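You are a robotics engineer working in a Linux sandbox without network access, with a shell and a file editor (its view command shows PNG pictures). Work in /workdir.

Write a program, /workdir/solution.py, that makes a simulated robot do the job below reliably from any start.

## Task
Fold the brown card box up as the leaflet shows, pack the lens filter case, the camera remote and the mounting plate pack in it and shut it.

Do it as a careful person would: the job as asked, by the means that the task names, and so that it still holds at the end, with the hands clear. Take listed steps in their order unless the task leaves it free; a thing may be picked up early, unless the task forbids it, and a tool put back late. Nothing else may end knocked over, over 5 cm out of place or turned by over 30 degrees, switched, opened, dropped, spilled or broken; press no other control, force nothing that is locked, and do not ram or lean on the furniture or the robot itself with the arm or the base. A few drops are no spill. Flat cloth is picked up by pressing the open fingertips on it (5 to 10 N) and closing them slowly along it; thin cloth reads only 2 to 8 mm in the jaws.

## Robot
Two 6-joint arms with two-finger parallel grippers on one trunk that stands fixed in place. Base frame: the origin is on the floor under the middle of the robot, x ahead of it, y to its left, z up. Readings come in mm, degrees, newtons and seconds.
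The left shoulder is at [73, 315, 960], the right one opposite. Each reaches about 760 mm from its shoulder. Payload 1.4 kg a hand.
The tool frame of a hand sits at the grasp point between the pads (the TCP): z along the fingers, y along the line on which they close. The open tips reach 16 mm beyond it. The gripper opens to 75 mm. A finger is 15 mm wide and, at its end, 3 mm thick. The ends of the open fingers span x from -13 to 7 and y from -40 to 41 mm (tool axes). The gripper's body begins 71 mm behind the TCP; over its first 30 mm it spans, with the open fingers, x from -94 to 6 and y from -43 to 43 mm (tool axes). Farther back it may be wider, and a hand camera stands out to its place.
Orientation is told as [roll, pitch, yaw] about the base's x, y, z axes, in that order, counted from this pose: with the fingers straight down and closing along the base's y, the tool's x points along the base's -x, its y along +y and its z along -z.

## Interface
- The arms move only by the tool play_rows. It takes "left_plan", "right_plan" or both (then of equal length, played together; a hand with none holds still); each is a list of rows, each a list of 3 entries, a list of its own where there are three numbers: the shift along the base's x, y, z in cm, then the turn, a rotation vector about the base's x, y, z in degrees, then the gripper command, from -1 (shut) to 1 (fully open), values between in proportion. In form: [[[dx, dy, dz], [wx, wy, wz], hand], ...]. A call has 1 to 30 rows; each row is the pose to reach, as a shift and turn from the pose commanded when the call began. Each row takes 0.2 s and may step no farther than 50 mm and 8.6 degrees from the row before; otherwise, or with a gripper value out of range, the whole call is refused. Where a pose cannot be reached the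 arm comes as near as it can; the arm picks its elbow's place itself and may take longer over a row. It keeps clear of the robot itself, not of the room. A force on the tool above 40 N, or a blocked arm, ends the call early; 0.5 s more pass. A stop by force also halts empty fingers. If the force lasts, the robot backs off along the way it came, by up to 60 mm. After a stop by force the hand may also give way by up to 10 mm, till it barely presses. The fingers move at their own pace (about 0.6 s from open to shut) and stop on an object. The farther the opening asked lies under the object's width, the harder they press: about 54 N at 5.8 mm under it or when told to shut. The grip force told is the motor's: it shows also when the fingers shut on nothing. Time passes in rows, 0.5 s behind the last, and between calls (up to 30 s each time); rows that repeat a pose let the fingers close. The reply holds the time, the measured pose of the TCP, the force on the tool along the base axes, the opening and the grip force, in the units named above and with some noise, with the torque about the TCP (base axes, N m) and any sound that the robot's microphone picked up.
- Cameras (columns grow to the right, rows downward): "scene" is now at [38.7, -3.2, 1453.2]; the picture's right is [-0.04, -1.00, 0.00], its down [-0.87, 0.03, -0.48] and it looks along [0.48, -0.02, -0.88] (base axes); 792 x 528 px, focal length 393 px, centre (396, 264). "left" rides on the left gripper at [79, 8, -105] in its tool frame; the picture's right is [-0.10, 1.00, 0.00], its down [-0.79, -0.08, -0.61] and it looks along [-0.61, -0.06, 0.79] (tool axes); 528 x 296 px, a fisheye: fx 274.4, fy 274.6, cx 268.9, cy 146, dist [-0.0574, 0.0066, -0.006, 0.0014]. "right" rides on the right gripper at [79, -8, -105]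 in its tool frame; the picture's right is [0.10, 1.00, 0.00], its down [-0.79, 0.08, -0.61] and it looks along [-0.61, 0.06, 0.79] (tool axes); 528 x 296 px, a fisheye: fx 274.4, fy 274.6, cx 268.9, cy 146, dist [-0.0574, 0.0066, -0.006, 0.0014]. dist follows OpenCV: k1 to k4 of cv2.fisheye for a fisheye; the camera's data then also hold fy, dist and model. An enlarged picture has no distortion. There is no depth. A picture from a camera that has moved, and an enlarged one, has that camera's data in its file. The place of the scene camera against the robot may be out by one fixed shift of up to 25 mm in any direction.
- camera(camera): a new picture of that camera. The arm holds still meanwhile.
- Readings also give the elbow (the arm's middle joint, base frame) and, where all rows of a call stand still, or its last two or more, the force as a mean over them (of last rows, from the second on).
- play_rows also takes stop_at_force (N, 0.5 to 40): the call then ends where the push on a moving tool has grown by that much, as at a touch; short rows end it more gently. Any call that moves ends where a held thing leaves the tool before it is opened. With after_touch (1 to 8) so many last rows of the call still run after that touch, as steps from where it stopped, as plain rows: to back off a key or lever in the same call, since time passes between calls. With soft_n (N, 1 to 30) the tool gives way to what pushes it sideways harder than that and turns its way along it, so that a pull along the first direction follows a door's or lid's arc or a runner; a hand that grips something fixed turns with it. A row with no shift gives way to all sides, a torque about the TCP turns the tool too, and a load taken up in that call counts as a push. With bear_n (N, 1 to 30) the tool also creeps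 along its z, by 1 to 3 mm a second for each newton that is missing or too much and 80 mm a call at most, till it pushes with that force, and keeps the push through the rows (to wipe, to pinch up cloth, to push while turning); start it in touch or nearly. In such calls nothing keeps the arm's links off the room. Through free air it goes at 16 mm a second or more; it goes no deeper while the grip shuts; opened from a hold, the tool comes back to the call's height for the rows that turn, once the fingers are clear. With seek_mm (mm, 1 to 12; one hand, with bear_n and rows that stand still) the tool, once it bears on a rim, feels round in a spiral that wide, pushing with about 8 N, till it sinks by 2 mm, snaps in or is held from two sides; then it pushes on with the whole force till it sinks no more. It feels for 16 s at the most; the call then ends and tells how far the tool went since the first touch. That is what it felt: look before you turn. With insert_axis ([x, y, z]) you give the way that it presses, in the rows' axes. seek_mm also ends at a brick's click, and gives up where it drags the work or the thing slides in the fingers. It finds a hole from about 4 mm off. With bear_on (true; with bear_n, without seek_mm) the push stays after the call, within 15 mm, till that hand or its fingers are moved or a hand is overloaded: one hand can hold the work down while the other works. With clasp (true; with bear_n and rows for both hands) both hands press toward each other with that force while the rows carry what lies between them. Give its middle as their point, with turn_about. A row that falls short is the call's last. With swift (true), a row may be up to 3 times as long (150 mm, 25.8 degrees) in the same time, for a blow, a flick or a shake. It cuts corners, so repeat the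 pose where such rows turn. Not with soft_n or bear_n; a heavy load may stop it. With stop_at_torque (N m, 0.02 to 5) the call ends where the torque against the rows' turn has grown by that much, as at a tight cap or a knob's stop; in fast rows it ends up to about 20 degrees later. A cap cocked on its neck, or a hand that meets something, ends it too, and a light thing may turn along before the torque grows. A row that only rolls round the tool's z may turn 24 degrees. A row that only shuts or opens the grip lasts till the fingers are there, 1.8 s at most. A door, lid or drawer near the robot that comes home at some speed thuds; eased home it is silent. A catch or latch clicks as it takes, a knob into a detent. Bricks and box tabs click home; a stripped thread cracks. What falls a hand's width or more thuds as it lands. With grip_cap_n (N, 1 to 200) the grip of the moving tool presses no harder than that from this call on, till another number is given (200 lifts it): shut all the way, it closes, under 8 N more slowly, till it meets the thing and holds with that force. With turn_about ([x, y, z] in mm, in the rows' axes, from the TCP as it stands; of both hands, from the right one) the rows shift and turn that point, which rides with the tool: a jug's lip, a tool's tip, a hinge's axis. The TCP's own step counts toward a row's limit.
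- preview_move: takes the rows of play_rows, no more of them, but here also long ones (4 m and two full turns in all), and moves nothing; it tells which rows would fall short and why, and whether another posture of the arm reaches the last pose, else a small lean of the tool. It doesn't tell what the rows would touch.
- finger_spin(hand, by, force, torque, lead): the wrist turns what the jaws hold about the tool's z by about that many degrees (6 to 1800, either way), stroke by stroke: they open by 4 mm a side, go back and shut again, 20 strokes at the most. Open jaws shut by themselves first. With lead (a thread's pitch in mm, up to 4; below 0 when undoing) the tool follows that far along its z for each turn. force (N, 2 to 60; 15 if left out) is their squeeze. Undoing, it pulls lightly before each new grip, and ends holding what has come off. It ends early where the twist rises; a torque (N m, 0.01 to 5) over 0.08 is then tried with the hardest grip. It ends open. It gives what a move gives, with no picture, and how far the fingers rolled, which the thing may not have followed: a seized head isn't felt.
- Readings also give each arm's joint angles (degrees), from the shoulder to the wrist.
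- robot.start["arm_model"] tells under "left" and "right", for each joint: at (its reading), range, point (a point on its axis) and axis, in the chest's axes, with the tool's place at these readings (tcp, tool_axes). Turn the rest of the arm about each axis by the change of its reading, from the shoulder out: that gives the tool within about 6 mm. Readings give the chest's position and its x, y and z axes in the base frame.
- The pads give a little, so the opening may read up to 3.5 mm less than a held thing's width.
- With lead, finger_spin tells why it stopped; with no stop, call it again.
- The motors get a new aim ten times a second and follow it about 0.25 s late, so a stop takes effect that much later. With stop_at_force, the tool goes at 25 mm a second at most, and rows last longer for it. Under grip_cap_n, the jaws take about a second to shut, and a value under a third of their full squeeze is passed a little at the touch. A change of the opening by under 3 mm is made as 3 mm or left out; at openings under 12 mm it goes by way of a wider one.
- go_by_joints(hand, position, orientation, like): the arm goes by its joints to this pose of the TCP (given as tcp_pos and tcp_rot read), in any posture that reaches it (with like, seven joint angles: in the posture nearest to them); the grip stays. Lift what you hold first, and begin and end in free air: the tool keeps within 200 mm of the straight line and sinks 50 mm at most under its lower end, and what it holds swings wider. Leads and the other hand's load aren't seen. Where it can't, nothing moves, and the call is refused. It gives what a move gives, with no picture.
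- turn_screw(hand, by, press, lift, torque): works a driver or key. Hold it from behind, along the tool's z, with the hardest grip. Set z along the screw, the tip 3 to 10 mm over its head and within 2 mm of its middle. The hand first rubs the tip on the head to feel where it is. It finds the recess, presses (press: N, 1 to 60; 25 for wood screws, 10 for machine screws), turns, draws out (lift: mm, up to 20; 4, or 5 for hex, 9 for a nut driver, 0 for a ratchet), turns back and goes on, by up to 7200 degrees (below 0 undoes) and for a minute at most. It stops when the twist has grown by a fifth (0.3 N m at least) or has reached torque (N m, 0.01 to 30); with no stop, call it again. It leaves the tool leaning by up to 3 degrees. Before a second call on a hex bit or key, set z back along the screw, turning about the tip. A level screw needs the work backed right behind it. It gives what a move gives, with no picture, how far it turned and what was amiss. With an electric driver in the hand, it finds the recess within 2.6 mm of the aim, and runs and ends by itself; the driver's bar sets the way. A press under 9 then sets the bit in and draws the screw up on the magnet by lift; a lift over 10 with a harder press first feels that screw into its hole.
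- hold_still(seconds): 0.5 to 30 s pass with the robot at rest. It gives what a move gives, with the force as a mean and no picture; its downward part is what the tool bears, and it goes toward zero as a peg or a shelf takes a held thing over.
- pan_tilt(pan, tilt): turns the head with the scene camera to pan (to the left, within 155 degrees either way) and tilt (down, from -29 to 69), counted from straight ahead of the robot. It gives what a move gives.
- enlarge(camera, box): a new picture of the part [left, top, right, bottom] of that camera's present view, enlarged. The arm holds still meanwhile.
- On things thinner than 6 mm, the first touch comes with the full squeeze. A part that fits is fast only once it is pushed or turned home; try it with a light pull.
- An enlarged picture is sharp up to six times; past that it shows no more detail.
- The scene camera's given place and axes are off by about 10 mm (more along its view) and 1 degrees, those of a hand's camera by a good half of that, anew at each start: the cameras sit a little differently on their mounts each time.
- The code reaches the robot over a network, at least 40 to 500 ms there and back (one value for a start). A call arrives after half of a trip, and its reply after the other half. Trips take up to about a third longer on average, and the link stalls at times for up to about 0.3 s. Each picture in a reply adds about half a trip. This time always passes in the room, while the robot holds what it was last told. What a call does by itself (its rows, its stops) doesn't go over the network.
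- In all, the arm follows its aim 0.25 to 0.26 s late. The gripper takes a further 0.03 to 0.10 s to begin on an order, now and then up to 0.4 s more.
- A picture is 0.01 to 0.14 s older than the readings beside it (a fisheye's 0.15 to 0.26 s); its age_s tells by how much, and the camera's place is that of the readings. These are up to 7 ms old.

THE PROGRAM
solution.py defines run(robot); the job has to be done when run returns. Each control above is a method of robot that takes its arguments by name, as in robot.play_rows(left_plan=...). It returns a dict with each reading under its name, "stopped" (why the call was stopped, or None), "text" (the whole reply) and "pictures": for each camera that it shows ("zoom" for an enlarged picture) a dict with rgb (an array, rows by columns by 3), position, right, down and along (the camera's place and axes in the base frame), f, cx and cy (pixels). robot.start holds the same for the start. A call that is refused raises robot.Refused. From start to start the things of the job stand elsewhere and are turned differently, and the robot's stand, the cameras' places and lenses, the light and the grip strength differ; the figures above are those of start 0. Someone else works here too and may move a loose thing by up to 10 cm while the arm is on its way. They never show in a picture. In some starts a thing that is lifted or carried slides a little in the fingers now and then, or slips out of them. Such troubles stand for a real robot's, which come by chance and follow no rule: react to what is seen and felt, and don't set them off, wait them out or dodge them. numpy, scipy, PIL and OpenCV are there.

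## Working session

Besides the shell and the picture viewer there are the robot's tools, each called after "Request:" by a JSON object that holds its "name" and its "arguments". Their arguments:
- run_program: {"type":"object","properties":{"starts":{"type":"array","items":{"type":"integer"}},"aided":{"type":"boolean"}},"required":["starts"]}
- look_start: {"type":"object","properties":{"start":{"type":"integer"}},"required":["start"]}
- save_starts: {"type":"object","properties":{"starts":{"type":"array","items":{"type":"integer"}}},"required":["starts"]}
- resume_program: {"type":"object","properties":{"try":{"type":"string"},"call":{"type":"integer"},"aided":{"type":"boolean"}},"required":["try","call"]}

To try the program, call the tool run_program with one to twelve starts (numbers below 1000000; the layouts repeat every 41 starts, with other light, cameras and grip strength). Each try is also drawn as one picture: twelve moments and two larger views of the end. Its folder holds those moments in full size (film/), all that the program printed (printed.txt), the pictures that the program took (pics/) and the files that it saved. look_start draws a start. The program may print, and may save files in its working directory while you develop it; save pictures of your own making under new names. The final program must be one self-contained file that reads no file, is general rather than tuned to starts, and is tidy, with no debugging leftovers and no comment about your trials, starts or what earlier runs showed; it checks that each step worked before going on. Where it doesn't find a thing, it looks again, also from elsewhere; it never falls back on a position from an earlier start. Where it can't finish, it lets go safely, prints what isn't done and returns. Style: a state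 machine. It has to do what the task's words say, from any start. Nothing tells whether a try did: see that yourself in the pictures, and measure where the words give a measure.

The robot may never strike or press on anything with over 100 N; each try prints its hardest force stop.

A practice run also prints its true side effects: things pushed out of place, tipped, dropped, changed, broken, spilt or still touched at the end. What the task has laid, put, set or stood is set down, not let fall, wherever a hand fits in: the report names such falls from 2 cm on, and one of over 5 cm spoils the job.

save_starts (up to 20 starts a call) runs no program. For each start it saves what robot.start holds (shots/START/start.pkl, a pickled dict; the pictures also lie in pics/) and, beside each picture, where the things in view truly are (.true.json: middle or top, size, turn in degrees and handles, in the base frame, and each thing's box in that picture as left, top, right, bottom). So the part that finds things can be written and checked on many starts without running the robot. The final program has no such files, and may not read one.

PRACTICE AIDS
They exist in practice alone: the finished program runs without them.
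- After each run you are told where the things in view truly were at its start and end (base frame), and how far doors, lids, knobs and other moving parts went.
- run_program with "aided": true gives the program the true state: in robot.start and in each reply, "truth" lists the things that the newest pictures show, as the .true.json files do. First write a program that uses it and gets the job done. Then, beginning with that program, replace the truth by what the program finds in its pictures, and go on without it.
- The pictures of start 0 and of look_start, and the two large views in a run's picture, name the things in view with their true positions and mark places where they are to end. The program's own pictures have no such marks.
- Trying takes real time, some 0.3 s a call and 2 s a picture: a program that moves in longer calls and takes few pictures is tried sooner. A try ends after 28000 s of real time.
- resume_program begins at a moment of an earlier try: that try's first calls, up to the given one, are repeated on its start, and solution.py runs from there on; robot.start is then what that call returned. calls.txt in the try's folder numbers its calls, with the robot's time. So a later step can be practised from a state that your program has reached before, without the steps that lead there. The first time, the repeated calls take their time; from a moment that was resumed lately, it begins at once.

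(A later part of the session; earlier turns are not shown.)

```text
truly, at the start (base frame, mm): brown card box middle [503.0, 108.0, 741.0], turned 173.0 degrees; lens filter case middle [374.0, 358.0, 748.0], turned -55.0 degrees; brown card box inside top [503.0, 106.0, 743.0], turned 173.0 degrees; camera remote middle [306.0, 439.0, 748.0], turned -92.0 degrees; mounting plate pack middle [347.0, -415.0, 748.0], turned 140.0 degrees; brown card box right lid wing middle [366.0, -119.0, 741.0], turned to 0.0 degrees (shut 90.0, open 0.0); brown card box right back ear middle [369.0, 5.0, 741.0], turned to 0.0 degrees (shut 90.0, open 0.0); brown card box right front ear middle [397.0, 239.0, 741.0], turned to -0.0 degrees (shut 90.0, open 0.0); brown card box right side middle [383.0, 122.0, 741.0], turned to -0.0 degrees (shut 90.0, open 0.0); brown card box lid middle [476.0, -128.0, 741.0], turned to 0.0 degrees (shut 90.0, open 0.0); brown card box back wall middle [489.0, -13.0, 741.0], turned to -0.0 degrees (shut 90.0, open 0.0); brown card box front wall middle [517.0, 228.0, 741.0], turned to -0.0 degrees (shut 90.0, open 0.0); brown card box wall top middle [521.0, 261.0, 741.0], turned to -0.0 degrees (shut 90.0, open 0.0); brown card box inner wall middle [525.0, 293.0, 741.0], turned to -0.0 degrees (shut 90.0, open 0.0); brown card box lid flap middle [463.0, -239.0, 741.0], turned to 0.0 degrees (shut 90.0, open 0.0); brown card box left lid wing middle [585.0, -145.0, 741.0], turned to 0.0 degrees (shut 90.0, open 0.0)
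truly, at the end (base frame, mm): brown card box middle [434.0, 134.0, 741.0], turned 179.0 degrees; lens filter case middle [477.0, 112.0, 751.0], turned -2.0 degrees; camera remote middle [410.0, 167.0, 751.0], turned -91.0 degrees; brown card box right front ear middle [373.0, 223.0, 771.0], turned to 89.6 degrees (shut 90.0, open 0.0); brown card box wall top middle [436.0, 222.0, 801.0], turned to 85.8 degrees (shut 90.0, open 0.0); brown card box front wall middle [436.0, 225.0, 771.0], turned to 89.5 degrees (shut 90.0, open 0.0); brown card box inner wall middle [436.0, 218.0, 772.0], turned to 93.5 degrees (shut 90.0, open 0.0); brown card box lid flap middle [435.0, 214.0, 776.0], turned to 87.9 degrees (shut 90.0, open 0.0); brown card box right side middle [342.0, 135.0, 771.0], turned to 89.6 degrees (shut 90.0, open 0.0); brown card box right lid wing middle [348.0, 132.0, 778.0], turned to 93.0 degrees (shut 90.0, open 0.0); brown card box lid middle [434.0, 126.0, 801.0], turned to 91.9 degrees (shut 90.0, open 0.0)
truly, parts that move: brown card box right lid wing turns from 90 (shut) to 0 (open) degrees: 0 at the start, 0 to 157.5 on the way, 93 at the end; brown card box right back ear turns from 90 (shut) to 0 (open) degrees: 0 at the start, -11.6 to 148.4 on the way, 89.5 at the end; brown card box right front ear turns from 90 (shut) to 0 (open) degrees: -0 at the start, -11.4 to 149.5 on the way, 89.6 at the end; brown card box right side turns from 90 (shut) to 0 (open) degrees: -0 at the start, -0 to 141.6 on the way, 89.6 at the end; brown card box lid turns from 90 (shut) to 0 (open) degrees: 0 at the start, -1.2 to 93.5 on the way, 91.9 at the end; brown card box back wall turns from 90 (shut) to 0 (open) degrees: -0 at the start, -1.1 to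 90.4 on the way, 87.8 at the end; brown card box front wall turns from 90 (shut) to 0 (open) degrees: -0 at the start, -0.2 to 90.6 on the way, 89.5 at the end; brown card box wall top turns from 90 (shut) to 0 (open) degrees: -0 at the start, -0 to 89 on the way, 85.8 at the end
The box is folded, packed and shut.

start 7: the program ran to its end; ended at 281 s after 216 calls; force stops 0; side effects: gear box lid is still touched; gear box right side is still touched; picture: runs/094_start7/film.png
truly, at the start (base frame, mm): brown card box middle [405.0, 128.0, 741.0], turned 156.0 degrees; lens filter case middle [425.0, 418.0, 748.0], turned -16.0 degrees; brown card box inside top [405.0, 126.0, 743.0], turned 156.0 degrees; camera remote middle [299.0, 397.0, 748.0], turned -170.0 degrees; mounting plate pack middle [583.0, -344.0, 748.0], turned -149.0 degrees; brown card box right lid wing middle [205.0, -46.0, 741.0], turned to 0.0 degrees (shut 90.0, open 0.0); brown card box lid middle [307.0, -88.0, 741.0], turned to 0.0 degrees (shut 90.0, open 0.0); brown card box right back ear middle [247.0, 71.0, 741.0], turned to 0.0 degrees (shut 90.0, open 0.0); brown card box back wall middle [355.0, 17.0, 741.0], turned to -0.0 degrees (shut 90.0, open 0.0); brown card box lid flap middle [261.0, -190.0, 741.0], turned to 0.0 degrees (shut 90.0, open 0.0); brown card box left lid wing middle [406.0, -137.0, 741.0], turned to 0.0 degrees (shut 90.0, open 0.0); brown card box right front ear middle [344.0, 285.0, 741.0], turned to -0.0 degrees (shut 90.0, open 0.0); brown card box left back ear middle [467.0, -30.0, 741.0], turned to 0.0 degrees (shut 90.0, open 0.0); brown card box right side middle [295.0, 178.0, 741.0], turned to 0.0 degrees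 (shut 90.0, open 0.0); brown card box front wall middle [456.0, 238.0, 741.0], turned to -0.0 degrees (shut 90.0, open 0.0); brown card box wall top middle [469.0, 268.0, 741.0], turned to -0.0 degrees (shut 90.0, open 0.0)
truly, at the end (base frame, mm): brown card box middle [304.0, 395.0, 875.0], turned 106.0 degrees; lens filter case middle [425.0, 418.0, 748.0], turned -16.0 degrees; brown card box inside top [302.0, 394.0, 876.0], turned 106.0 degrees; camera remote middle [299.0, 397.0, 748.0], turned -170.0 degrees; mounting plate pack middle [583.0, -344.0, 748.0], turned -149.0 degrees; brown card box right side middle [268.0, 471.0, 948.0], turned to 54.8 degrees (shut 90.0, open 0.0); brown card box right front ear middle [372.0, 468.0, 1003.0], turned to -0.8 degrees (shut 90.0, open 0.0); brown card box right back ear middle [165.0, 475.0, 892.0], turned to -0.5 degrees (shut 90.0, open 0.0); brown card box front wall middle [411.0, 390.0, 932.0], turned to -0.2 degrees (shut 90.0, open 0.0); brown card box wall top middle [440.0, 389.0, 948.0], turned to 0.1 degrees (shut 90.0, open 0.0); brown card box inner wall middle [468.0, 388.0, 963.0], turned to -0.1 degrees (shut 90.0, open 0.0); brown card box back wall middle [201.0, 403.0, 813.0], turned to -14.1 degrees (shut 90.0, open 0.0); brown card box left side middle [333.0, 294.0, 814.0], turned to 0.6 degrees (shut 90.0, open 0.0); brown card box left front ear middle [436.0, 290.0, 870.0], turned to 0.2 degrees (shut 90.0, open 0.0); brown card box right lid wing middle [88.0, 517.0, 790.0], turned to -1.3 degrees (shut 90.0, open 0.0); brown card box left back ear middle [228.0, 296.0, 761.0], turned to 5.8 degrees (shut 90.0, open 0.0)
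truly, parts that move: brown card box right lid wing turns from 90 (shut) to 0 (open) degrees: 0 at the start, -1.3 to 0.3 on the way, -1.3 at the end; brown card box lid turns from 90 (shut) to 0 (open) degrees: 0 at the start, -0.1 to 0 on the way, -0 at the end; brown card box right back ear turns from 90 (shut) to 0 (open) degrees: 0 at the start, -11.1 to 0.1 on the way, -0.5 at the end; brown card box back wall turns from 90 (shut) to 0 (open) degrees: -0 at the start, -14.1 to 1.5 on the way, -14.1 at the end; brown card box lid flap turns from 90 (shut) to 0 (open) degrees: 0 at the start, 0 to 0.1 on the way, 0.1 at the end; brown card box left lid wing turns from 90 (shut) to 0 (open) degrees: 0 at the start, 0 to 0.2 on the way, 0.2 at the end; brown card box right front ear turns from 90 (shut) to 0 (open) degrees: -0 at the start, -10.9 to 0.1 on the way, -0.8 at the end; brown card box left back ear turns from 90 (shut) to 0 (open) degrees: 0 at the start, 0 to 6.1 on the way, 5.8 at the end
Stopped: the box is not to be seen as expected. Not done: fold the sides up; turn the ears in; roll the front wall in; fold the lid's wings and flap; raise the back wall; pack the things; shut the box.

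start 9: the program ran to its end; ended at 1382 s after 828 calls; force stops 1, the hardest at 40 N; side effects: none; picture: runs/094_start9/film.png
truly, at the start (base frame, mm): brown card box middle [420.0, 140.0, 741.0], turned 172.0 degrees; lens filter case middle [357.0, 429.0, 748.0], turned 1.0 degrees; brown card box inside top [420.0, 139.0, 743.0], turned 172.0 degrees; camera remote middle [556.0, 402.0, 748.0], turned 23.0 degrees; mounting plate pack middle [458.0, -294.0, 748.0], turned 159.0 degrees; brown card box right lid wing middle [277.0, -83.0, 741.0], turned to 0.0 degrees (shut 90.0, open 0.0); brown card box right front ear middle [317.0, 274.0, 741.0], turned to -0.0 degrees (shut 90.0, open 0.0); brown card box right back ear middle [284.0, 41.0, 741.0], turned to 0.0 degrees (shut 90.0, open 0.0); brown card box lid middle [387.0, -95.0, 741.0], turned to 0.0 degrees (shut 90.0, open 0.0); brown card box back wall middle [403.0, 20.0, 741.0], turned to -0.0 degrees (shut 90.0, open 0.0); brown card box inner wall middle [447.0, 325.0, 741.0], turned to -0.0 degrees (shut 90.0, open 0.0); brown card box wall top middle [442.0, 293.0, 741.0], turned to -0.0 degrees (shut 90.0, open 0.0); brown card box front wall middle [437.0, 260.0, 741.0], turned to -0.0 degrees (shut 90.0, open 0.0); brown card box lid flap middle [371.0, -205.0, 741.0], turned to 0.0 degrees (shut 90.0, open 0.0); brown card box right side middle [300.0, 157.0, 741.0], turned to -0.0 degrees (shut 90.0, open 0.0); brown card box left lid wing middle [495.0, -114.0, 741.0], turned to 0.0 degrees (shut 90.0, open 0.0)
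truly, at the end (base frame, mm): brown card box middle [422.0, 147.0, 741.0], turned -178.0 degrees; camera remote middle [397.0, 182.0, 751.0], turned 94.0 degrees; brown card box wall top middle [418.0, 236.0, 801.0], turned to 85.2 degrees (shut 90.0, open 0.0); brown card box front wall middle [418.0, 239.0, 771.0], turned to 89.5 degrees (shut 90.0, open 0.0); brown card box inner wall middle [419.0, 232.0, 772.0], turned to 94.0 degrees (shut 90.0, open 0.0); brown card box lid flap middle [419.0, 228.0, 773.0], turned to 87.0 degrees (shut 90.0, open 0.0); brown card box right side middle [330.0, 144.0, 771.0], turned to 89.6 degrees (shut 90.0, open 0.0); brown card box right lid wing middle [336.0, 140.0, 776.0], turned to 92.4 degrees (shut 90.0, open 0.0); brown card box lid middle [422.0, 140.0, 799.0], turned to 92.9 degrees (shut 90.0, open 0.0)
truly, parts that move: brown card box right lid wing turns from 90 (shut) to 0 (open) degrees: 0 at the start, 0 to 156.4 on the way, 92.4 at the end; brown card box right front ear turns from 90 (shut) to 0 (open) degrees: -0 at the start, -5 to 150.4 on the way, 89.6 at the end; brown card box right back ear turns from 90 (shut) to 0 (open) degrees: 0 at the start, -5.1 to 147.1 on the way, 89.5 at the end; brown card box lid turns from 90 (shut) to 0 (open) degrees: 0 at the start, -1.1 to 93.4 on the way, 92.9 at the end; brown card box back wall turns from 90 (shut) to 0 (open) degrees: -0 at the start, -0.5 to 90.4 on the way, 87.9 at the end; brown card box inner wall turns from 90 (shut) to 0 (open) degrees: -0 at the start, -0.4 to 117.3 on the way, 94 at the end; brown card box wall top turns from 90 (shut) to 0 (open) degrees: -0 at the start, -0.1 to 89.2 on the way, 85.2 at the end; brown card box front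 wall turns from 90 (shut) to 0 (open) degrees: -0 at the start, -0.3 to 90.6 on the way, 89.5 at the end
The box is folded, packed and shut.

start 12: the program ran to its end; ended at 962 s after 644 calls; force stops 0; side effects: none; picture: runs/094_start12/film.png
truly, at the start (base frame, mm): brown card box middle [434.0, 69.0, 741.0], turned -168.0 degrees; lens filter case middle [501.0, 413.0, 748.0], turned -25.0 degrees; brown card box inside top [434.0, 67.0, 743.0], turned -168.0 degrees; camera remote middle [324.0, 364.0, 748.0], turned -174.0 degrees; mounting plate pack middle [344.0, -522.0, 748.0], turned 126.0 degrees; brown card box right front ear middle [291.0, 158.0, 741.0], turned to -0.0 degrees (shut 90.0, open 0.0); brown card box wall top middle [401.0, 219.0, 741.0], turned to -0.0 degrees (shut 90.0, open 0.0); brown card box front wall middle [408.0, 187.0, 741.0], turned to -0.0 degrees (shut 90.0, open 0.0); brown card box inner wall middle [394.0, 251.0, 741.0], turned to -0.0 degrees (shut 90.0, open 0.0); brown card box right back ear middle [341.0, -72.0, 741.0], turned to 0.0 degrees (shut 90.0, open 0.0); brown card box right side middle [316.0, 43.0, 741.0], turned to -0.0 degrees (shut 90.0, open 0.0); brown card box left front ear middle [527.0, 209.0, 741.0], turned to -0.0 degrees (shut 90.0, open 0.0); brown card box back wall middle [460.0, -50.0, 741.0], turned to -0.0 degrees (shut 90.0, open 0.0); brown card box right lid wing middle [378.0, -190.0, 741.0], turned to 0.0 degrees (shut 90.0, open 0.0); brown card box left side middle [552.0, 94.0, 741.0], turned to 0.0 degrees (shut 90.0, open 0.0); brown card box lid middle [485.0, -163.0, 741.0], turned to 0.0 degrees (shut 90.0, open 0.0)
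truly, at the end (base frame, mm): brown card box middle [413.0, 142.0, 741.0], turned -180.0 degrees; lens filter case middle [455.0, 122.0, 751.0], turned -88.0 degrees; brown card box wall top middle [413.0, 230.0, 801.0], turned to 85.5 degrees (shut 90.0, open 0.0); brown card box front wall middle [413.0, 234.0, 771.0], turned to 89.5 degrees (shut 90.0, open 0.0); brown card box inner wall middle [413.0, 226.0, 772.0], turned to 93.8 degrees (shut 90.0, open 0.0); brown card box lid flap middle [413.0, 222.0, 777.0], turned to 88.1 degrees (shut 90.0, open 0.0); brown card box right side middle [322.0, 142.0, 771.0], turned to 89.6 degrees (shut 90.0, open 0.0); brown card box right lid wing middle [327.0, 138.0, 778.0], turned to 92.1 degrees (shut 90.0, open 0.0); brown card box lid middle [413.0, 135.0, 801.0], turned to 91.7 degrees (shut 90.0, open 0.0)
truly, parts that move: brown card box right front ear turns from 90 (shut) to 0 (open) degrees: -0 at the start, -6.3 to 149.9 on the way, 89.6 at the end; brown card box wall top turns from 90 (shut) to 0 (open) degrees: -0 at the start, -0.4 to 88.5 on the way, 85.5 at the end; brown card box front wall turns from 90 (shut) to 0 (open) degrees: -0 at the start, -0.2 to 90.8 on the way, 89.5 at the end; brown card box inner wall turns from 90 (shut) to 0 (open) degrees: -0 at the start, -0.5 to 118.2 on the way, 93.8 at the end; brown card box right back ear turns from 90 (shut) to 0 (open) degrees: 0 at the start, -6.8 to 147.6 on the way, 89.5 at the end; brown card box right side turns from 90 (shut) to 0 (open) degrees: -0 at the start, -0 to 139.2 on the way, 89.6 at the end; brown card box left front ear turns from 90 (shut) to 0 (open) degrees: -0 at the start, -20.5 to 151.4 on the way, 89.6 at the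 end; brown card box back wall turns from 90 (shut) to 0 (open) degrees: -0 at the start, -1.2 to 90.4 on the way, 87.8 at the end
The box is folded, packed and shut.

start 15: the program ran to its end; ended at 1217 s after 787 calls; force stops 0; side effects: none; picture: runs/094_start15/film.png
truly, at the start (base frame, mm): brown card box middle [357.0, 23.0, 741.0], turned -165.0 degrees; lens filter case middle [436.0, 271.0, 748.0], turned 69.0 degrees; brown card box inside top [357.0, 22.0, 743.0], turned -165.0 degrees; camera remote middle [612.0, 343.0, 748.0], turned 163.0 degrees; mounting plate pack middle [316.0, -389.0, 748.0], turned -71.0 degrees; brown card box wall top middle [318.0, 172.0, 741.0], turned to -0.0 degrees (shut 90.0, open 0.0); brown card box front wall middle [327.0, 141.0, 741.0], turned to -0.0 degrees (shut 90.0, open 0.0); brown card box inner wall middle [310.0, 204.0, 741.0], turned to -0.0 degrees (shut 90.0, open 0.0); brown card box back wall middle [388.0, -94.0, 741.0], turned to -0.0 degrees (shut 90.0, open 0.0); brown card box right back ear middle [269.0, -121.0, 741.0], turned to 0.0 degrees (shut 90.0, open 0.0); brown card box left front ear middle [445.0, 167.0, 741.0], turned to -0.0 degrees (shut 90.0, open 0.0); brown card box right side middle [240.0, -7.0, 741.0], turned to -0.0 degrees (shut 90.0, open 0.0); brown card box right front ear middle [210.0, 107.0, 741.0], turned to -0.0 degrees (shut 90.0, open 0.0); brown card box lid middle [417.0, -207.0, 741.0], turned to 0.0 degrees (shut 90.0, open 0.0); brown card box right lid wing middle [311.0, -238.0, 741.0], turned to 0.0 degrees (shut 90.0, open 0.0); brown card box left side middle [474.0, 54.0, 741.0], turned to 0.0 degrees (shut 90.0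, open 0.0)
truly, at the end (base frame, mm): brown card box middle [412.0, 138.0, 741.0], turned -180.0 degrees; lens filter case middle [454.0, 120.0, 751.0], turned -90.0 degrees; camera remote middle [385.0, 170.0, 751.0], turned 89.0 degrees; brown card box wall top middle [412.0, 227.0, 801.0], turned to 84.6 degrees (shut 90.0, open 0.0); brown card box front wall middle [412.0, 230.0, 771.0], turned to 89.5 degrees (shut 90.0, open 0.0); brown card box inner wall middle [412.0, 223.0, 772.0], turned to 94.7 degrees (shut 90.0, open 0.0); brown card box lid flap middle [412.0, 219.0, 777.0], turned to 88.1 degrees (shut 90.0, open 0.0); brown card box right side middle [320.0, 138.0, 771.0], turned to 89.5 degrees (shut 90.0, open 0.0); brown card box right lid wing middle [326.0, 135.0, 778.0], turned to 93.2 degrees (shut 90.0, open 0.0); brown card box lid middle [412.0, 131.0, 801.0], turned to 91.7 degrees (shut 90.0, open 0.0)
truly, parts that move: brown card box wall top turns from 90 (shut) to 0 (open) degrees: -0 at the start, -0 to 88.2 on the way, 84.6 at the end; brown card box front wall turns from 90 (shut) to 0 (open) degrees: -0 at the start, -0.2 to 90.5 on the way, 89.5 at the end; brown card box inner wall turns from 90 (shut) to 0 (open) degrees: -0 at the start, -0.3 to 121 on the way, 94.7 at the end; brown card box back wall turns from 90 (shut) to 0 (open) degrees: -0 at the start, -1.1 to 90.4 on the way, 87.8 at the end; brown card box right back ear turns from 90 (shut) to 0 (open) degrees: 0 at the start, -10.2 to 148.9 on the way, 89.5 at the end; brown card box left front ear turns from 90 (shut) to 0 (open) degrees: -0 at the start, -20.8 to 150.1 on the way, 89.6 at the end; brown card box right side turns from 90 (shut) to 0 (open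) degrees: -0 at the start, -0 to 141 on the way, 89.5 at the end; brown card box right front ear turns from 90 (shut) to 0 (open) degrees: -0 at the start, -6.9 to 150.7 on the way, 89.6 at the end
The box is folded, packed and shut.

start 16: the program ran to its end; ended at 958 s after 746 calls; force stops 0; side effects: none; picture: runs/094_start16/film.png
truly, at the start (base frame, mm): brown card box middle [405.0, 115.0, 741.0], turned -180.0 degrees; lens filter case middle [372.0, 472.0, 748.0], turned -149.0 degrees; brown card box inside top [405.0, 113.0, 743.0], turned -180.0 degrees; camera remote middle [606.0, 312.0, 748.0], turned 58.0 degrees; mounting plate pack middle [352.0, -335.0, 748.0], turned 123.0 degrees; brown card box right back ear middle [284.0, -3.0, 741.0], turned to 0.0 degrees (shut 90.0, open 0.0); brown card box right lid wing middle [295.0, -127.0, 741.0], turned to 0.0 degrees (shut 90.0, open 0.0); brown card box back wall middle [405.0, -7.0, 741.0], turned to -0.0 degrees (shut 90.0, open 0.0); brown card box right side middle [284.0, 115.0, 741.0], turned to -0.0 degrees (shut 90.0, open 0.0); brown card box lid middle [405.0, -123.0, 741.0], turned to 0.0 degrees (shut 90.0, open 0.0); brown card box right front ear middle [284.0, 232.0, 741.0], turned to -0.0 degrees (shut 90.0, open 0.0); brown card box wall top middle [405.0, 269.0, 741.0], turned to -0.0 degrees (shut 90.0, open 0.0); brown card box inner wall middle [405.0, 301.0, 741.0], turned to -0.0 degrees (shut 90.0, open 0.0); brown card box front wall middle [405.0, 236.0, 741.0], turned to -0.0 degrees (shut 90.0, open 0.0); brown card box lid flap middle [405.0, -234.0, 741.0], turned to 0.0 degrees (shut 90.0, open 0.0); brown card box left back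 ear middle [526.0, -3.0, 741.0], turned to 0.0 degrees (shut 90.0, open 0.0)
truly, at the end (base frame, mm): brown card box middle [439.0, 129.0, 741.0], turned 180.0 degrees; lens filter case middle [483.0, 107.0, 751.0], turned 177.0 degrees; camera remote middle [415.0, 161.0, 751.0], turned 89.0 degrees; brown card box wall top middle [440.0, 218.0, 801.0], turned to 83.1 degrees (shut 90.0, open 0.0); brown card box front wall middle [440.0, 221.0, 771.0], turned to 89.6 degrees (shut 90.0, open 0.0); brown card box inner wall middle [440.0, 214.0, 772.0], turned to 96.2 degrees (shut 90.0, open 0.0); brown card box lid flap middle [440.0, 209.0, 776.0], turned to 87.9 degrees (shut 90.0, open 0.0); brown card box right side middle [348.0, 130.0, 771.0], turned to 89.6 degrees (shut 90.0, open 0.0); brown card box right lid wing middle [354.0, 126.0, 778.0], turned to 93.1 degrees (shut 90.0, open 0.0); brown card box lid middle [439.0, 122.0, 801.0], turned to 91.9 degrees (shut 90.0, open 0.0)
truly, parts that move: brown card box right back ear turns from 90 (shut) to 0 (open) degrees: 0 at the start, -8.6 to 149.9 on the way, 89.5 at the end; brown card box right lid wing turns from 90 (shut) to 0 (open) degrees: 0 at the start, 0 to 158 on the way, 93.1 at the end; brown card box back wall turns from 90 (shut) to 0 (open) degrees: -0 at the start, -0.9 to 90.4 on the way, 87.8 at the end; brown card box right side turns from 90 (shut) to 0 (open) degrees: -0 at the start, -0 to 140.2 on the way, 89.6 at the end; brown card box lid turns from 90 (shut) to 0 (open) degrees: 0 at the start, -1.2 to 93.1 on the way, 91.9 at the end; brown card box right front ear turns from 90 (shut) to 0 (open) degrees: -0 at the start, -10.8 to 150.5 on the way, 89.6 at the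 end; brown card box wall top turns from 90 (shut) to 0 (open) degrees: -0 at the start, -0.1 to 88 on the way, 83.1 at the end; brown card box inner wall turns from 90 (shut) to 0 (open) degrees: -0 at the start, -0.3 to 120.4 on the way, 96.2 at the end
The box is folded, packed and shut.

start 17: the program ran to its end; ended at 1099 s after 698 calls; force stops 1, the hardest at 40 N; side effects: none; picture: runs/094_start17/film.png
truly, at the start (base frame, mm): brown card box middle [449.0, -8.0, 741.0], turned 163.0 degrees; lens filter case middle [376.0, 298.0, 748.0], turned 138.0 degrees; brown card box inside top [448.0, -9.0, 743.0], turned 163.0 degrees; camera remote middle [462.0, 287.0, 748.0], turned 22.0 degrees; mounting plate pack middle [471.0, -529.0, 748.0], turned 85.0 degrees; brown card box lid middle [378.0, -234.0, 741.0], turned to -0.0 degrees (shut 90.0, open 0.0); brown card box back wall middle [413.0, -124.0, 741.0], turned to -0.0 degrees (shut 90.0, open 0.0); brown card box right lid wing middle [272.0, -205.0, 741.0], turned to 0.0 degrees (shut 90.0, open 0.0); brown card box right back ear middle [298.0, -84.0, 741.0], turned to 0.0 degrees (shut 90.0, open 0.0); brown card box right front ear middle [369.0, 141.0, 741.0], turned to -0.0 degrees (shut 90.0, open 0.0); brown card box right side middle [333.0, 28.0, 741.0], turned to -0.0 degrees (shut 90.0, open 0.0); brown card box left lid wing middle [482.0, -271.0, 741.0], turned to 0.0 degrees (shut 90.0, open 0.0); brown card box lid flap middle [345.0, -341.0, 741.0], turned to 0.0 degrees (shut 90.0, open 0.0); brown card box left back ear middle [529.0, -156.0, 741.0], turned to 0.0 degrees (shut 90.0, open 0.0); brown card box front wall middle [485.0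, 108.0, 741.0], turned to -0.0 degrees (shut 90.0, open 0.0); brown card box wall top middle [495.0, 139.0, 741.0], turned to -0.0 degrees (shut 90.0, open 0.0)
truly, at the end (base frame, mm): brown card box middle [425.0, 134.0, 741.0], turned 179.0 degrees; lens filter case middle [462.0, 111.0, 751.0], turned 179.0 degrees; brown card box right front ear middle [364.0, 223.0, 771.0], turned to 89.6 degrees (shut 90.0, open 0.0); brown card box wall top middle [426.0, 223.0, 801.0], turned to 85.5 degrees (shut 90.0, open 0.0); brown card box front wall middle [426.0, 226.0, 771.0], turned to 89.5 degrees (shut 90.0, open 0.0); brown card box inner wall middle [426.0, 219.0, 772.0], turned to 93.8 degrees (shut 90.0, open 0.0); brown card box lid flap middle [426.0, 214.0, 776.0], turned to 87.8 degrees (shut 90.0, open 0.0); brown card box right side middle [333.0, 136.0, 771.0], turned to 89.5 degrees (shut 90.0, open 0.0); brown card box right lid wing middle [339.0, 132.0, 778.0], turned to 93.2 degrees (shut 90.0, open 0.0); brown card box lid middle [424.0, 127.0, 801.0], turned to 92.0 degrees (shut 90.0, open 0.0)
truly, parts that move: brown card box lid turns from 90 (shut) to 0 (open) degrees: -0 at the start, -1 to 92.5 on the way, 92 at the end; brown card box back wall turns from 90 (shut) to 0 (open) degrees: -0 at the start, -0.9 to 90.4 on the way, 87.9 at the end; brown card box right lid wing turns from 90 (shut) to 0 (open) degrees: 0 at the start, 0 to 157.7 on the way, 93.2 at the end; brown card box right back ear turns from 90 (shut) to 0 (open) degrees: 0 at the start, -4.9 to 149.7 on the way, 89.5 at the end; brown card box right front ear turns from 90 (shut) to 0 (open) degrees: -0 at the start, -4.8 to 150 on the way, 89.6 at the end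; brown card box right side turns from 90 (shut) to 0 (open) degrees: -0 at the start, -0 to 137.9 on the way, 89.5 at the end; brown card box left lid wing turns from 90 (shut) to 0 (open) degrees: 0 at the start, 0 to 155.5 on the way, 92.1 at the end; brown card box lid flap turns from 90 (shut) to 0 (open) degrees: 0 at the start, 0 to 137.3 on the way, 87.8 at the end
The box is folded, packed and shut.

start 19: the program ran to its end; ended at 970 s after 750 calls; force stops 0; side effects: none; picture: runs/094_start19/film.png
truly, at the start (base frame, mm): brown card box middle [342.0, 105.0, 741.0], turned 162.0 degrees; lens filter case middle [288.0, 404.0, 748.0], turned 125.0 degrees; brown card box inside top [341.0, 103.0, 743.0], turned 162.0 degrees; camera remote middle [473.0, 435.0, 748.0], turned 129.0 degrees; mounting plate pack middle [377.0, -308.0, 748.0], turned -119.0 degrees; brown card box right front ear middle [262.0, 253.0, 741.0], turned to -0.0 degrees (shut 90.0, open 0.0); brown card box wall top middle [389.0, 252.0, 741.0], turned to -0.0 degrees (shut 90.0, open 0.0); brown card box front wall middle [379.0, 220.0, 741.0], turned to -0.0 degrees (shut 90.0, open 0.0); brown card box inner wall middle [399.0, 282.0, 741.0], turned to -0.0 degrees (shut 90.0, open 0.0); brown card box back wall middle [305.0, -11.0, 741.0], turned to -0.0 degrees (shut 90.0, open 0.0); brown card box right side middle [226.0, 141.0, 741.0], turned to -0.0 degrees (shut 90.0, open 0.0); brown card box lid middle [270.0, -121.0, 741.0], turned to 0.0 degrees (shut 90.0, open 0.0); brown card box right back ear middle [191.0, 29.0, 741.0], turned to 0.0 degrees (shut 90.0, open 0.0); brown card box right lid wing middle [164.0, -92.0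, 741.0], turned to 0.0 degrees (shut 90.0, open 0.0); brown card box left back ear middle [421.0, -44.0, 741.0], turned to 0.0 degrees (shut 90.0, open 0.0); brown card box left lid wing middle [374.0, -158.0, 741.0], turned to 0.0 degrees (shut 90.0, open 0.0)
truly, at the end (base frame, mm): brown card box middle [446.0, 132.0, 741.0], turned 179.0 degrees; camera remote middle [419.0, 167.0, 751.0], turned 89.0 degrees; brown card box wall top middle [448.0, 221.0, 801.0], turned to 84.9 degrees (shut 90.0, open 0.0); brown card box front wall middle [448.0, 224.0, 771.0], turned to 89.5 degrees (shut 90.0, open 0.0); brown card box inner wall middle [448.0, 217.0, 772.0], turned to 94.4 degrees (shut 90.0, open 0.0); brown card box lid flap middle [448.0, 212.0, 775.0], turned to 87.6 degrees (shut 90.0, open 0.0); brown card box right side middle [354.0, 134.0, 771.0], turned to 89.5 degrees (shut 90.0, open 0.0); brown card box right lid wing middle [360.0, 131.0, 777.0], turned to 92.6 degrees (shut 90.0, open 0.0); brown card box lid middle [446.0, 125.0, 800.0], turned to 92.2 degrees (shut 90.0, open 0.0)
truly, parts that move: brown card box right front ear turns from 90 (shut) to 0 (open) degrees: -0 at the start, -9.5 to 149.7 on the way, 89.6 at the end; brown card box wall top turns from 90 (shut) to 0 (open) degrees: -0 at the start, -0 to 87.8 on the way, 84.9 at the end; brown card box front wall turns from 90 (shut) to 0 (open) degrees: -0 at the start, -0.2 to 90.5 on the way, 89.5 at the end; brown card box inner wall turns from 90 (shut) to 0 (open) degrees: -0 at the start, -0.1 to 121.2 on the way, 94.4 at the end; brown card box back wall turns from 90 (shut) to 0 (open) degrees: -0 at the start, -1 to 90.4 on the way, 87.9 at the end; brown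 card box right side turns from 90 (shut) to 0 (open) degrees: -0 at the start, -0 to 140.8 on the way, 89.5 at the end; brown card box lid turns from 90 (shut) to 0 (open) degrees: 0 at the start, -1.2 to 92.5 on the way, 92.2 at the end; brown card box right back ear turns from 90 (shut) to 0 (open) degrees: 0 at the start, -9.7 to 150.9 on the way, 89.5 at the end
The box is folded, packed and shut.

start 20: the program ran to its end; ended at 1167 s after 679 calls; force stops 2, the hardest at 40 N; side effects: none; picture: runs/094_start20/film.png
truly, at the start (base frame, mm): brown card box middle [403.0, 108.0, 741.0], turned 171.0 degrees; lens filter case middle [425.0, 408.0, 748.0], turned 11.0 degrees; brown card box inside top [403.0, 106.0, 743.0], turned 171.0 degrees; camera remote middle [581.0, 340.0, 748.0], turned 125.0 degrees; mounting plate pack middle [485.0, -477.0, 748.0], turned -54.0 degrees; brown card box right front ear middle [303.0, 244.0, 741.0], turned to -0.0 degrees (shut 90.0, open 0.0); brown card box front wall middle [423.0, 228.0, 741.0], turned to -0.0 degrees (shut 90.0, open 0.0); brown card box right side middle [284.0, 128.0, 741.0], turned to -0.0 degrees (shut 90.0, open 0.0); brown card box right back ear middle [264.0, 12.0, 741.0], turned to 0.0 degrees (shut 90.0, open 0.0); brown card box wall top middle [428.0, 260.0, 741.0], turned to -0.0 degrees (shut 90.0, open 0.0); brown card box right lid wing middle [255.0, -111.0, 741.0], turned to 0.0 degrees (shut 90.0, open 0.0); brown card box inner wall middle [434.0, 292.0, 741.0], turned to -0.0 degrees (shut 90.0, open 0.0); brown card box back wall middle [383.0, -11.0, 741.0], turned to -0.0 degrees (shut 90.0, open 0.0); brown card box lid middle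 [364.0, -126.0, 741.0], turned to 0.0 degrees (shut 90.0, open 0.0); brown card box left front ear middle [542.0, 204.0, 741.0], turned to -0.0 degrees (shut 90.0, open 0.0); brown card box lid flap middle [346.0, -236.0, 741.0], turned to 0.0 degrees (shut 90.0, open 0.0)
truly, at the end (base frame, mm): brown card box middle [426.0, 129.0, 741.0], turned 179.0 degrees; camera remote middle [402.0, 162.0, 751.0], turned 90.0 degrees; brown card box wall top middle [428.0, 217.0, 801.0], turned to 84.7 degrees (shut 90.0, open 0.0); brown card box front wall middle [428.0, 220.0, 771.0], turned to 89.5 degrees (shut 90.0, open 0.0); brown card box inner wall middle [428.0, 213.0, 772.0], turned to 94.5 degrees (shut 90.0, open 0.0); brown card box lid flap middle [428.0, 209.0, 777.0], turned to 88.1 degrees (shut 90.0, open 0.0); brown card box right lid wing middle [338.0, 127.0, 778.0], turned to 89.9 degrees (shut 90.0, open 0.0); brown card box right side middle [334.0, 131.0, 771.0], turned to 89.5 degrees (shut 90.0, open 0.0); brown card box lid middle [425.0, 121.0, 801.0], turned to 91.7 degrees (shut 90.0, open 0.0)
truly, parts that move: brown card box right front ear turns from 90 (shut) to 0 (open) degrees: -0 at the start, -5.5 to 149.8 on the way, 89.6 at the end; brown card box front wall turns from 90 (shut) to 0 (open) degrees: -0 at the start, -0.2 to 90.6 on the way, 89.5 at the end; brown card box right side turns from 90 (shut) to 0 (open) degrees: -0 at the start, -0 to 138.4 on the way, 89.5 at the end; brown card box right back ear turns from 90 (shut) to 0 (open) degrees: 0 at the start, -5.7 to 149.6 on the way, 89.5 at the end; brown card box wall top turns from 90 (shut) to 0 (open) degrees: -0 at the start, -0.4 to 88 on the way, 84.7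 at the end; brown card box right lid wing turns from 90 (shut) to 0 (open) degrees: 0 at the start, 0 to 152.2 on the way, 89.9 at the end; brown card box inner wall turns from 90 (shut) to 0 (open) degrees: -0 at the start, -0.2 to 120.2 on the way, 94.5 at the end; brown card box back wall turns from 90 (shut) to 0 (open) degrees: -0 at the start, -1.1 to 90.4 on the way, 87.8 at the end
The box is folded, packed and shut.
```

```bash
cd /workdir; tools/Q 094
```

```text
## 1 S(517,163,16) edge261 pk:pack put:pack30 D p n=12 p n=22 F n=82 p f=8 p f=20 F f=82 n=84,nf=89,ff=90,fb=90,nb=87 p c3=9 p c3=16 LF c1=44,c3=45 {382 roll_front stopped in row 8 (left ): the held thing left the tool} {389 seat_tabs stopped in row 3 (left ): the held thing left the tool} RF C p nw=12 p nw=20 F nw=81 fl nw=93 p fw=16 F fw=81 fl fw=91 p fl=14 F fl=82 C RB fl=80,c4=32,c5=14 pk:case put:case pk:remote put:remote pk:pack put:pack SH nf=95,ff=96,fl=55,c4=84,c5=96(TRUE@679 ff:90 fl:88) 
  end 679 clock 955.8 (429,120,-3) n=90 f=89 c1=90 c2=85 c3=94 nw=92 fw=91 fl=88 c4=88 c5=92 case [ 40.1 -19.9] z3 t0 remote [-24.7 32.7] z3 t0 pack [-35.7 -25.9] z3 t0
## 12 S(444,63,12) edge264 pk:remote put:remote30 D p n=9 p n=18 F n=81 p f=16 F f=84 n=83,nf=84,ff=89,fb=88,nb=84 p c3=12 p c3=18 LF c1=44,c3=48 {356 seat_tabs stopped in row 10 (left ): the held thing left the tool} RF nf=82,ff=83(TRUE@371 nf:90 ff:90) C p nw=12 p nw=20 F nw=79 fl nw=92 p fw=18 F fw=80 fl fw=92 p fl=14 F fl=80 C RB c4=32,c5=14 pk:remote put:remote pk:case put:case pk:pack put:pack SH fl=49,c4=87,c5=96(TRUE@644 fl:88) 
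  end 644 clock 961.1 (413,142,0) n=90 f=89 c1=90 c2=86 c3=94 nw=92 fw=92 fl=88 c4=88 c5=92 case [ 42. -20.] z3 t0 remote [-27. 32.] z3 t0 pack [-38. -29.] z3 t0
## 15 S(362,14,13) edge189 pk:case put:case30 D D ff=2 p f=10 p f=20 F f=85,ff=0(TRUE@228 ff:-8) C p n=10 p n=20 F n=58,f=82,nb=4,q0.56(TRUE@286 n:83 f:68 POS [7.5 1.1] -1.1) n=81,f=69 F f=86 n=85,f=88,nf=86,ff=90,fb=88,nb=86 p f=86,c3=9 p c3=16 LF c1=41,c3=51 {411 seat_tabs stopped in row 1 (left ): the held thing left the tool} RF nf=82(TRUE@426 nf:90) C nf=81(TRUE@437 nf:90) p nw=14 F nw=78 fl nw=92 p fw=15 F fw=83 fl fw=94 p fl=12 p fl=22 F fl=76 C RB c4=32,c5=14 pk:case {624 put stopped in row 4 (left ): the held thing left the tool} put:case@623=FALSE pk:case put:case <654 hover remote (620,322,160) | true (628,325,161) z0 tilt0> pk:remote@654=FALSE pk:remote put:remote30 pk:remote put:remote C nf=96,ff=93 <714 zoom case None | true (445,-10,-91) z3 tilt0> <717 zoom remote None | true (378,41,88) z3 tilt0> pk:pack put:pack C <752 zoom case None | true (463,107,-92) z3 tilt0> <755 zoom remote None | true (396,158,87) z3 tilt0> <758 zoom pack None | true (380,100,-92) z3 tilt0> SH nb=84,fl=48,c4=88,c5=96(TRUE@787 fl:88) 
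  end 787 clock 1216.0 (412,138,0) n=90 f=90 c1=90 c2=85 c3=95 nw=93 fw=92 fl=88 c4=88 c5=92 case [ 42. -18.] z3 t0 remote [-27. 32.] z3 t0 pack [-41. -28.] z3 t0
## 16 S(387,119,0) edge189 D p f=12 p f=22 F f=84 C f=80 p n=10 p n=20 F n=60,f=78,ff=2,nb=4,q0.60(TRUE@259 n:82 f:69 ff:-8 POS [ 8.2 -0.1] -1.5) n=80,f=66,ff=0(TRUE@260 ff:-8) F f=86 n=84,nf=85,ff=91,fb=90,nb=88 p c3=8 p f=84,c3=18 LF c1=40,c3=52(TRUE@375 c3:44) {388 seat_tabs stopped in row 10 (left ): the held thing left the tool} RF pk:pack put:pack30 C nf=82,ff=82(TRUE@433 nf:90) p nw=14 F nw=80 fl nw=93 p fw=14 F fw=82 fl fw=94 p fl=13 F fl=81 C ff=83,fw=92(TRUE@567 ff:90) RB c4=32,c5=12 pk:case put:case <613 hover remote None | true (647,394,52) z0 tilt0> <618 zoom remote None | true (647,394,52) z0 tilt0> pk:remote put:remote30 pk:remote put:remote C fl=78 <673 zoom case None | true (447,-10,177) z3 tilt0> <676 zoom remote None | true (379,42,90) z3 tilt0> pk:pack put:pack C <711 zoom case None | true (465,103,176) z3 tilt0> <714 zoom remote None | true (398,157,89) z3 tilt0> <717 zoom pack None | true (383,97,89) z3 tilt0> SH nf=96,ff=96,fl=49,c4=88,c5=96(TRUE@746 fl:88) 
  end 746 clock 957.4 (439,129,0) n=90 f=90 c1=90 c2=83 c3=96 nw=93 fw=92 fl=88 c4=88 c5=92 case [ 44. -22.] z3 t0 remote [-24. 32.] z3 t0 pack [-38. -29.] z3 t0
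## 17 S(449,-4,-17) edge300 pk:case@133=FALSE nb=2 pk:case put:case30 pk:remote put:remote30 D D {210 pry stopped in row 4 (left ): 40 N } p n=6 p n=14,nf=3(TRUE@241 n:20) F n=64(TRUE@255 n:81) n=81,nf=2 p f=18(TRUE@277 f:11) F f=80 f=82,nf=86,ff=90,fb=86,nb=86 p c3=10 p c3=16 LF c1=45,c3=44 {401 ramp stopped in row 3 (left ): the held thing left the tool} RF f=88,nf=82,ff=94(TRUE@415 nf:90) C p nw=11 p nw=16 F nw=81 fl nw=96 p fw=20(TRUE@509 fw:12) F fw=78 fl fw=90 p fl=16 F nw=94,fl=80 C RB ff=84,fw=92,c4=32,c5=14(TRUE@598 ff:90) <604 hover remote (482,440,86) | true (488,451,110) z0 tilt0> <613 hover remote (480,452,111) | true (488,451,110) z0 tilt0> pk:remote put:remote pk:case put:case pk:pack put:pack SH fb=78,nw=82,fl=53,c4=85,c5=96(TRUE@698 nw:93 fl:88) 
  end 698 clock 1098.6 (425,134,-1) n=90 f=89 c1=90 c2=86 c3=94 nw=93 fw=92 fl=88 c4=88 c5=92 case [ 37.4 -22.4] z3 t0 remote [-31.6 33.5] z3 t0 pack [-38.6 -24.7] z3 t0
## 19 S(324,104,-18) edge165 pk:pack put:pack30 D D D D p f=17 pk:case put:case30 F f=83 C f=81 p n=7 p n=18,f=79,nw=2 F n=60,f=76,nb=2,c1=0,nw=0,q0.52(TRUE@309 n:82 f:68 POS [ 6.4 -0.3] -1.4) n=82,f=66 F f=84 n=84,f=86,nf=84,ff=90,fb=90,nb=90 p c3=11 p c3=18 {410 pinch stopped in row 3 (left ): the held thing left the tool} LF c1=41,c3=46 {433 roll_front stopped in row 8 (left ): the held thing left the tool} {436 seat_tabs stopped in row 4 (left ): the held thing left the tool} RF f=88 C nf=81,ff=82(TRUE@462 nf:90) p nw=12 p nw=21 F nw=78 fl nw=92 p fw=10 p fw=24 F fw=78 fl fw=91 p fl=16 {622 pinch stopped in row 2 (right ): the held thing left the tool} F fl=81 C RB c4=34,c5=9 pk:case put:case pk:remote put:remote pk:pack put:pack SH ff=94,nw=85,fw=94,fl=51,c4=92,c5=95(TRUE@750 nw:93 fl:88) 
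  end 750 clock 970.1 (446,132,-1) n=90 f=89 c1=90 c2=85 c3=94 nw=93 fw=92 fl=88 c4=88 c5=92 case [ 37.4 -21.4] z3 t0 remote [-27.6 34.5] z3 t0 pack [-42.5 -27.7] z3 t0
## 2 S(498,107,-7) edge204 pk:case put:case30 D n=2 p n=13 F n=84 C p f=9 p f=26,q0.64(TRUE@237 f:18) F f=82,q0.65 f=84,nf=87,ff=93,fb=86,nb=86 p c3=10 p c3=22 {342 pinch stopped in row 3 (left ): the held thing left the tool} LF c1=46,c3=44 RF f=88 C p nw=16 F nw=78 fl nw=93 {452 pry stopped in row 2 (right ): the arm was blocked} p fw=21(TRUE@455 fw:15) F fw=80 fl fw=90 p fl=15 F fl=81 C RB c4=32,c5=15 pk:case put:case pk:remote put:remote pk:pack put:pack SH nf=96,fb=94,fw=92,fl=56,c4=83,c5=96(TRUE@634 nf:90 fl:88) 
  end 634 clock 1141.1 (434,134,-1) n=90 f=89 c1=90 c2=86 c3=94 nw=93 fw=91 fl=88 c4=88 c5=92 case [ 43.4 -21.2] z3 t0 remote [-24.6 32.6] z3 t0 pack [-30.6 -25.5] z3 t0
## 20 S(404,112,-9) edge210 pk:case {139 put stopped in row 15 (left ): the held thing left the tool} put:case30@137=FALSE D D n=2 {185 pry stopped in row 2 (left ): 40 N } p n=6 D p n=14 F n=66,nf=4,fb=2(TRUE@235 n:81) n=82,nf=2 p f=9 p f=20,nf=0 {286 pinch stopped in row 3 (left ): the held thing left the tool} F f=83,fb=0,fw=2 n=84,f=85,nf=84,ff=92,fb=89,nb=86 p c3=12 p c3=18 LF c1=45,c3=44 {407 seat_tabs stopped in row 10 (left ): the held thing left the tool} RF nf=82(TRUE@422 nf:90) C p nw=14 F nw=64(TRUE@464 nw:80) fl nw=92 p fw=20 F fw=80 fl fw=90 p fl=19 F fl=81 C RB nf=84,c1=92,c4=32,c5=14(TRUE@589 nf:90) pk:case put:case ff=88 pk:remote put:remote pk:pack put:pack SH nf=96,nw=86,fw=82,fl=48,c4=90,c5=96(TRUE@679 nf:90 fl:88) 
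  end 679 clock 1166.0 (426,129,-1) n=90 f=89 c1=90 c2=85 c3=94 nw=90 fw=92 fl=88 c4=88 c5=92 case [ 40.4 -21.3] z3 t0 remote [-24.6 32.6] z3 t0 pack [-38.6 -23.7] z3 t0
## 39 S(343,195,-7) edge222 pk:case put:case30 pk:pack put:pack30 D D fw=2 p f=8,fb=2 p f=22(TRUE@225 f:16) F f=83,fb=0 p n=10,q0.64 p n=16 {289 pinch stopped in row 6 (left ): 40 N } F@284=FALSE n=20 p n=26 F@315=FALSE n=37 F n=58,f=80,nb=4,q0.52(TRUE@337 n:82 f:68 POS [8.8 1.3] -1.0) n=81,f=66,nb=2 F f=84 n=84,f=86,nf=90,ff=90,nb=86 n=82,f=87,fb=90 p f=84,c3=10 p c3=18 {456 pinch stopped in row 3 (left ): the held thing left the tool} LF c1=40,c3=46 {481 seat_tabs stopped in row 8 (left ): the held thing left the tool} {487 ramp left out of reach, row 1 the arm can't take that pose from this posture; short by 0.0 mm a} {488 ramp stopped in row 4 (left ): 44 N } RF C nf=92 p nw=14 F nw=81 fl nw=94 p fw=18 {589 pinch stopped in row 2 (right ): the held thing left the tool} F fw=81 fl nf=82,fw=91(TRUE@609 nf:90) p fl=14 F fl=80 C RB nf=83,c4=32,c5=14(TRUE@673 nf:90) pk:remote put:remote30 pk:case put:case pk:remote put:remote {739 pick right out of reach, row 5 the arm would meet the robot's body; short by 12.0 mm and 2.0 de} pk:pack put:pack SH nf=96,ff=94,nw=84,fl=48,c4=88,c5=96(TRUE@780 nf:90 nw:93 fl:88) 
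  end 780 clock 1081.5 (448,105,-6) n=90 f=89 c1=90 c2=84 c3=95 nw=93 fw=91 fl=88 c4=88 c5=92 case [ 36.3 -20.3] z3 t0 remote [-29.7 34.1] z3 t0 pack [-37.4 -27.1] z3 t0
## 6 S(335,119,-4) edge177 D n=2 D D D p f=20(TRUE@195 f:14) F f=82 C n=0,f=78 p n=10,q0.64 p n=19 {262 pinch stopped in row 4 (left ): 40 N } F@257=FALSE n=22 p n=30 F n=65,f=74,ff=3,q0.55(TRUE@297 n:82 f:68 ff:-7 POS [5.3 0.2] -1.1) n=80,f=67,ff=1(TRUE@298 ff:-7) F f=84 n=82,nf=86,ff=90,fb=90,nb=88 p c3=10 p c3=18 LF c1=40,c3=51(TRUE@411 c3:45) {422 roll_front stopped in row 8 (left ): the held thing left the tool} {425 seat_tabs stopped in row 6 (left ): the held thing left the tool} RF nf=96(TRUE@440 nf:90) C p nw=14 F nw=80 fl nw=94 p fw=17 F fw=78 fl fw=89 fl fw=95 p fl=16 F fl=82 C RB ff=82,c4=32,c5=14(TRUE@618 ff:90) pk:case put:case pk:remote put:remote pk:pack put:pack30 pk:pack put:pack30 C ff=84 <709 zoom case None | true (444,-8,178) z3 tilt0> <712 zoom remote None | true (378,46,-89) z3 tilt0> pk:pack put:pack C <746 zoom case None | true (462,105,177) z3 tilt0> <749 zoom remote None | true (398,161,-90) z3 tilt0> <752 zoom pack None | true (383,100,90) z3 tilt0> SH nb=81,nw=98,fl=53,c4=85,c5=96(TRUE@781 fl:88) 
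  end 781 clock 1249.6 (424,139,1) n=90 f=89 c1=90 c2=84 c3=95 nw=93 fw=95 fl=88 c4=88 c5=92 case [ 39.6 -22.7] z3 t0 remote [-23.4 33.4] z3 t0 pack [-39.5 -28.3] z3 t0
## 7 S(401,145,-22) edge198 D D D D fb=2,fw=0 p n=14,c1=2 {212 fold_over left out of reach, row 11 joint 6 at its end ; short by 7.0 mm and 5.0 degrees)} F 
    lowq 0.41 (215,399,100) n=51 fb=2 c1=2 c4=26 c5=17 
    lowq 0.08 (495,573,-57) n=40 nf=9 fb=2 c1=2 nw=2 
    lowq 0.06 (488,574,-56) n=39 nf=12 fb=2 c1=2 
  end 216 clock 279.1 (304,395,-74) n=55 c4=-14 case [ 11.2 122.7] z0 t0 remote [-3.3 -4.3] z0 t0 pack [787.3 64.5] z0 t0
## 9 S(422,125,-11) edge267 pk:pack put:pack30 D nw=2 D p n=12 p n=19 F n=81 p p p p p p f=2 p p {382 pry stopped in row 3 (left ): the held thing left the tool} p f=20(TRUE@386 f:12) F f=81 n=82,f=82,nf=86,ff=90,fb=88,nb=86 p c3=16(TRUE@460 c3:9) LF c1=44,c3=45 C {501 ramp stopped in row 6 (left ): the held thing left the tool} RF nf=82,ff=82(TRUE@515 nf:90 ff:90) C p nw=12 p nw=22 F nw=79 fl nw=92 p fw=10 p fw=22 F fw=82 {650 flatten stopped in row 5 (right ): 40 N } fl fw=94 p fl=7 p fl=19 F fl=80 C RB nf=84,ff=86,c1=92,c4=32,c5=14(TRUE@738 nf:90) pk:case put:case pk:remote put:remote pk:pack put:pack SH nw=82,fl=54,c4=85,c5=96(TRUE@828 nw:92 fl:87) 
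  end 828 clock 1381.2 (422,147,2) n=90 f=89 c1=90 c2=85 c3=94 nw=92 fw=92 fl=87 c4=88 c5=93 case [ 40.3 -20.4] z3 t0 remote [-23.8 35.9] z3 t0 pack [-33.9 -23.8] z3 t0
```

```bash
cd /workdir; tools/L 7 | tail -30
```

```text
runs/094_start7
    127 items case (406,435,-16) 
    127 items remote (281,407,191) 
    127 items pack (599,-319,34) 
survey 127 (401,145,-22)  edge 198.0 sign 1 colours [0.5099999904632568, -0.5400000214576721]
   left 18 18 [  1.1   0.    0.4   1.9   2.6   4.9  -0.5   0.4  -0.4  -1.1  -0.8   0.1   5.3   3.2 -17.    0.1  -0.1   0.1]
   right 18 18 [ 2.6  0.  -0.5 -3.4 -0.2  1.  -0.3  0.9 -0.6 -1.9 -0.  -0.   3.9 -6.1 -7.4 -0.   0.2  0.2]
   true (405,128,-24) 
    130 items case (406,435,-17) | true (410,435,-14) z0 tilt0
    130 items remote (281,407,191) | true (285,410,-168) z0 tilt0
    130 items pack (599,-319,34) | true (595,-321,-147) z0 tilt0
130 drag (401,145,-22) (395,140,10) 198.0
    143 (394,140,-7) 
143 drag (394,140,-7) (395,140,10) 198.0
    156 (386,136,2) 
156 drag (386,136,2) (395,140,10) 198.0
    169 (386,136,3) 
169 drag (386,136,3) (395,140,10) 198.0
    182 (389,137,4) fb=2 fw=0
182 pry near left 198.0 0 [0 1 10 c11]
    200 (389,137,4) n=14 c1=2 | true  POS [-1.3  0.5] 1.1
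    203 items case (406,435,-17) | true (410,435,-14) z0 tilt0
    203 items remote (281,407,191) | true (285,410,-168) z0 tilt0
    203 items pack (599,-319,34) | true (595,-321,-147) z0 tilt0
  ! 212 go fold_over left hand out of reach, row 11 (row 11: joint 6 at its end (1 is at the shoulder); short by 7.0 mm and 5.0 degrees)
203 fold_over near left (390,140,10) -> True [28 -1 -20 c17]
  lowq 0.41 (215,399,100) n=51 fb=2 c1=2 c4=26 c5=17
  lowq 0.08 (495,573,-57) n=40 nf=9 fb=2 c1=2 nw=2
  lowq 0.06 (488,574,-56) n=39 nf=12 fb=2 c1=2
end 216 clock 279.1 (304,395,-74) n=55 fb=6 c4=-14 case [ 11.2 122.7] z0 t0 remote [-3.3 -4.3] z0 t0 pack [787.3  64.5] z0 t0
```

```bash
cd /workdir; sed -n '205,220p' runs/094_start7/calls.txt | cut -c1-250; ls runs/094_start7 runs/094_start7/film runs/094_start7/pics | tail -40
```

```text
205 256.1 s play_rows
206 257.2 s play_rows
207 258.6 s play_rows
208 262.2 s play_rows
209 264.2 s play_rows
210 267.7 s play_rows
211 274.0 s hold_still
212 277.1 s play_rows
213 279.1 s go_by_joints
214 279.4 s enlarge
215 280.3 s enlarge
216 281.1 s enlarge
144_scene.json
144_scene.png
145_zoom.json
145_zoom.png
146_scene.json
146_scene.png
147_zoom.json
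147_zoom.png
148_scene.json
148_scene.png
149_zoom.json
149_zoom.png
150_zoom.json
150_zoom.png
151_zoom.json
151_zoom.png
152_zoom.json
152_zoom.png
167_zoom.json
167_zoom.png
182_zoom.json
182_zoom.png
197_zoom.json
197_zoom.png
212_zoom.json
212_zoom.png
232_zoom.json
232_zoom.png
233_zoom.json
233_zoom.png
234_zoom.json
234_zoom.png
235_zoom.json
235_zoom.png
248_zoom.json
248_zoom.png
249_zoom.json
249_zoom.png
250_zoom.json
250_zoom.png
```

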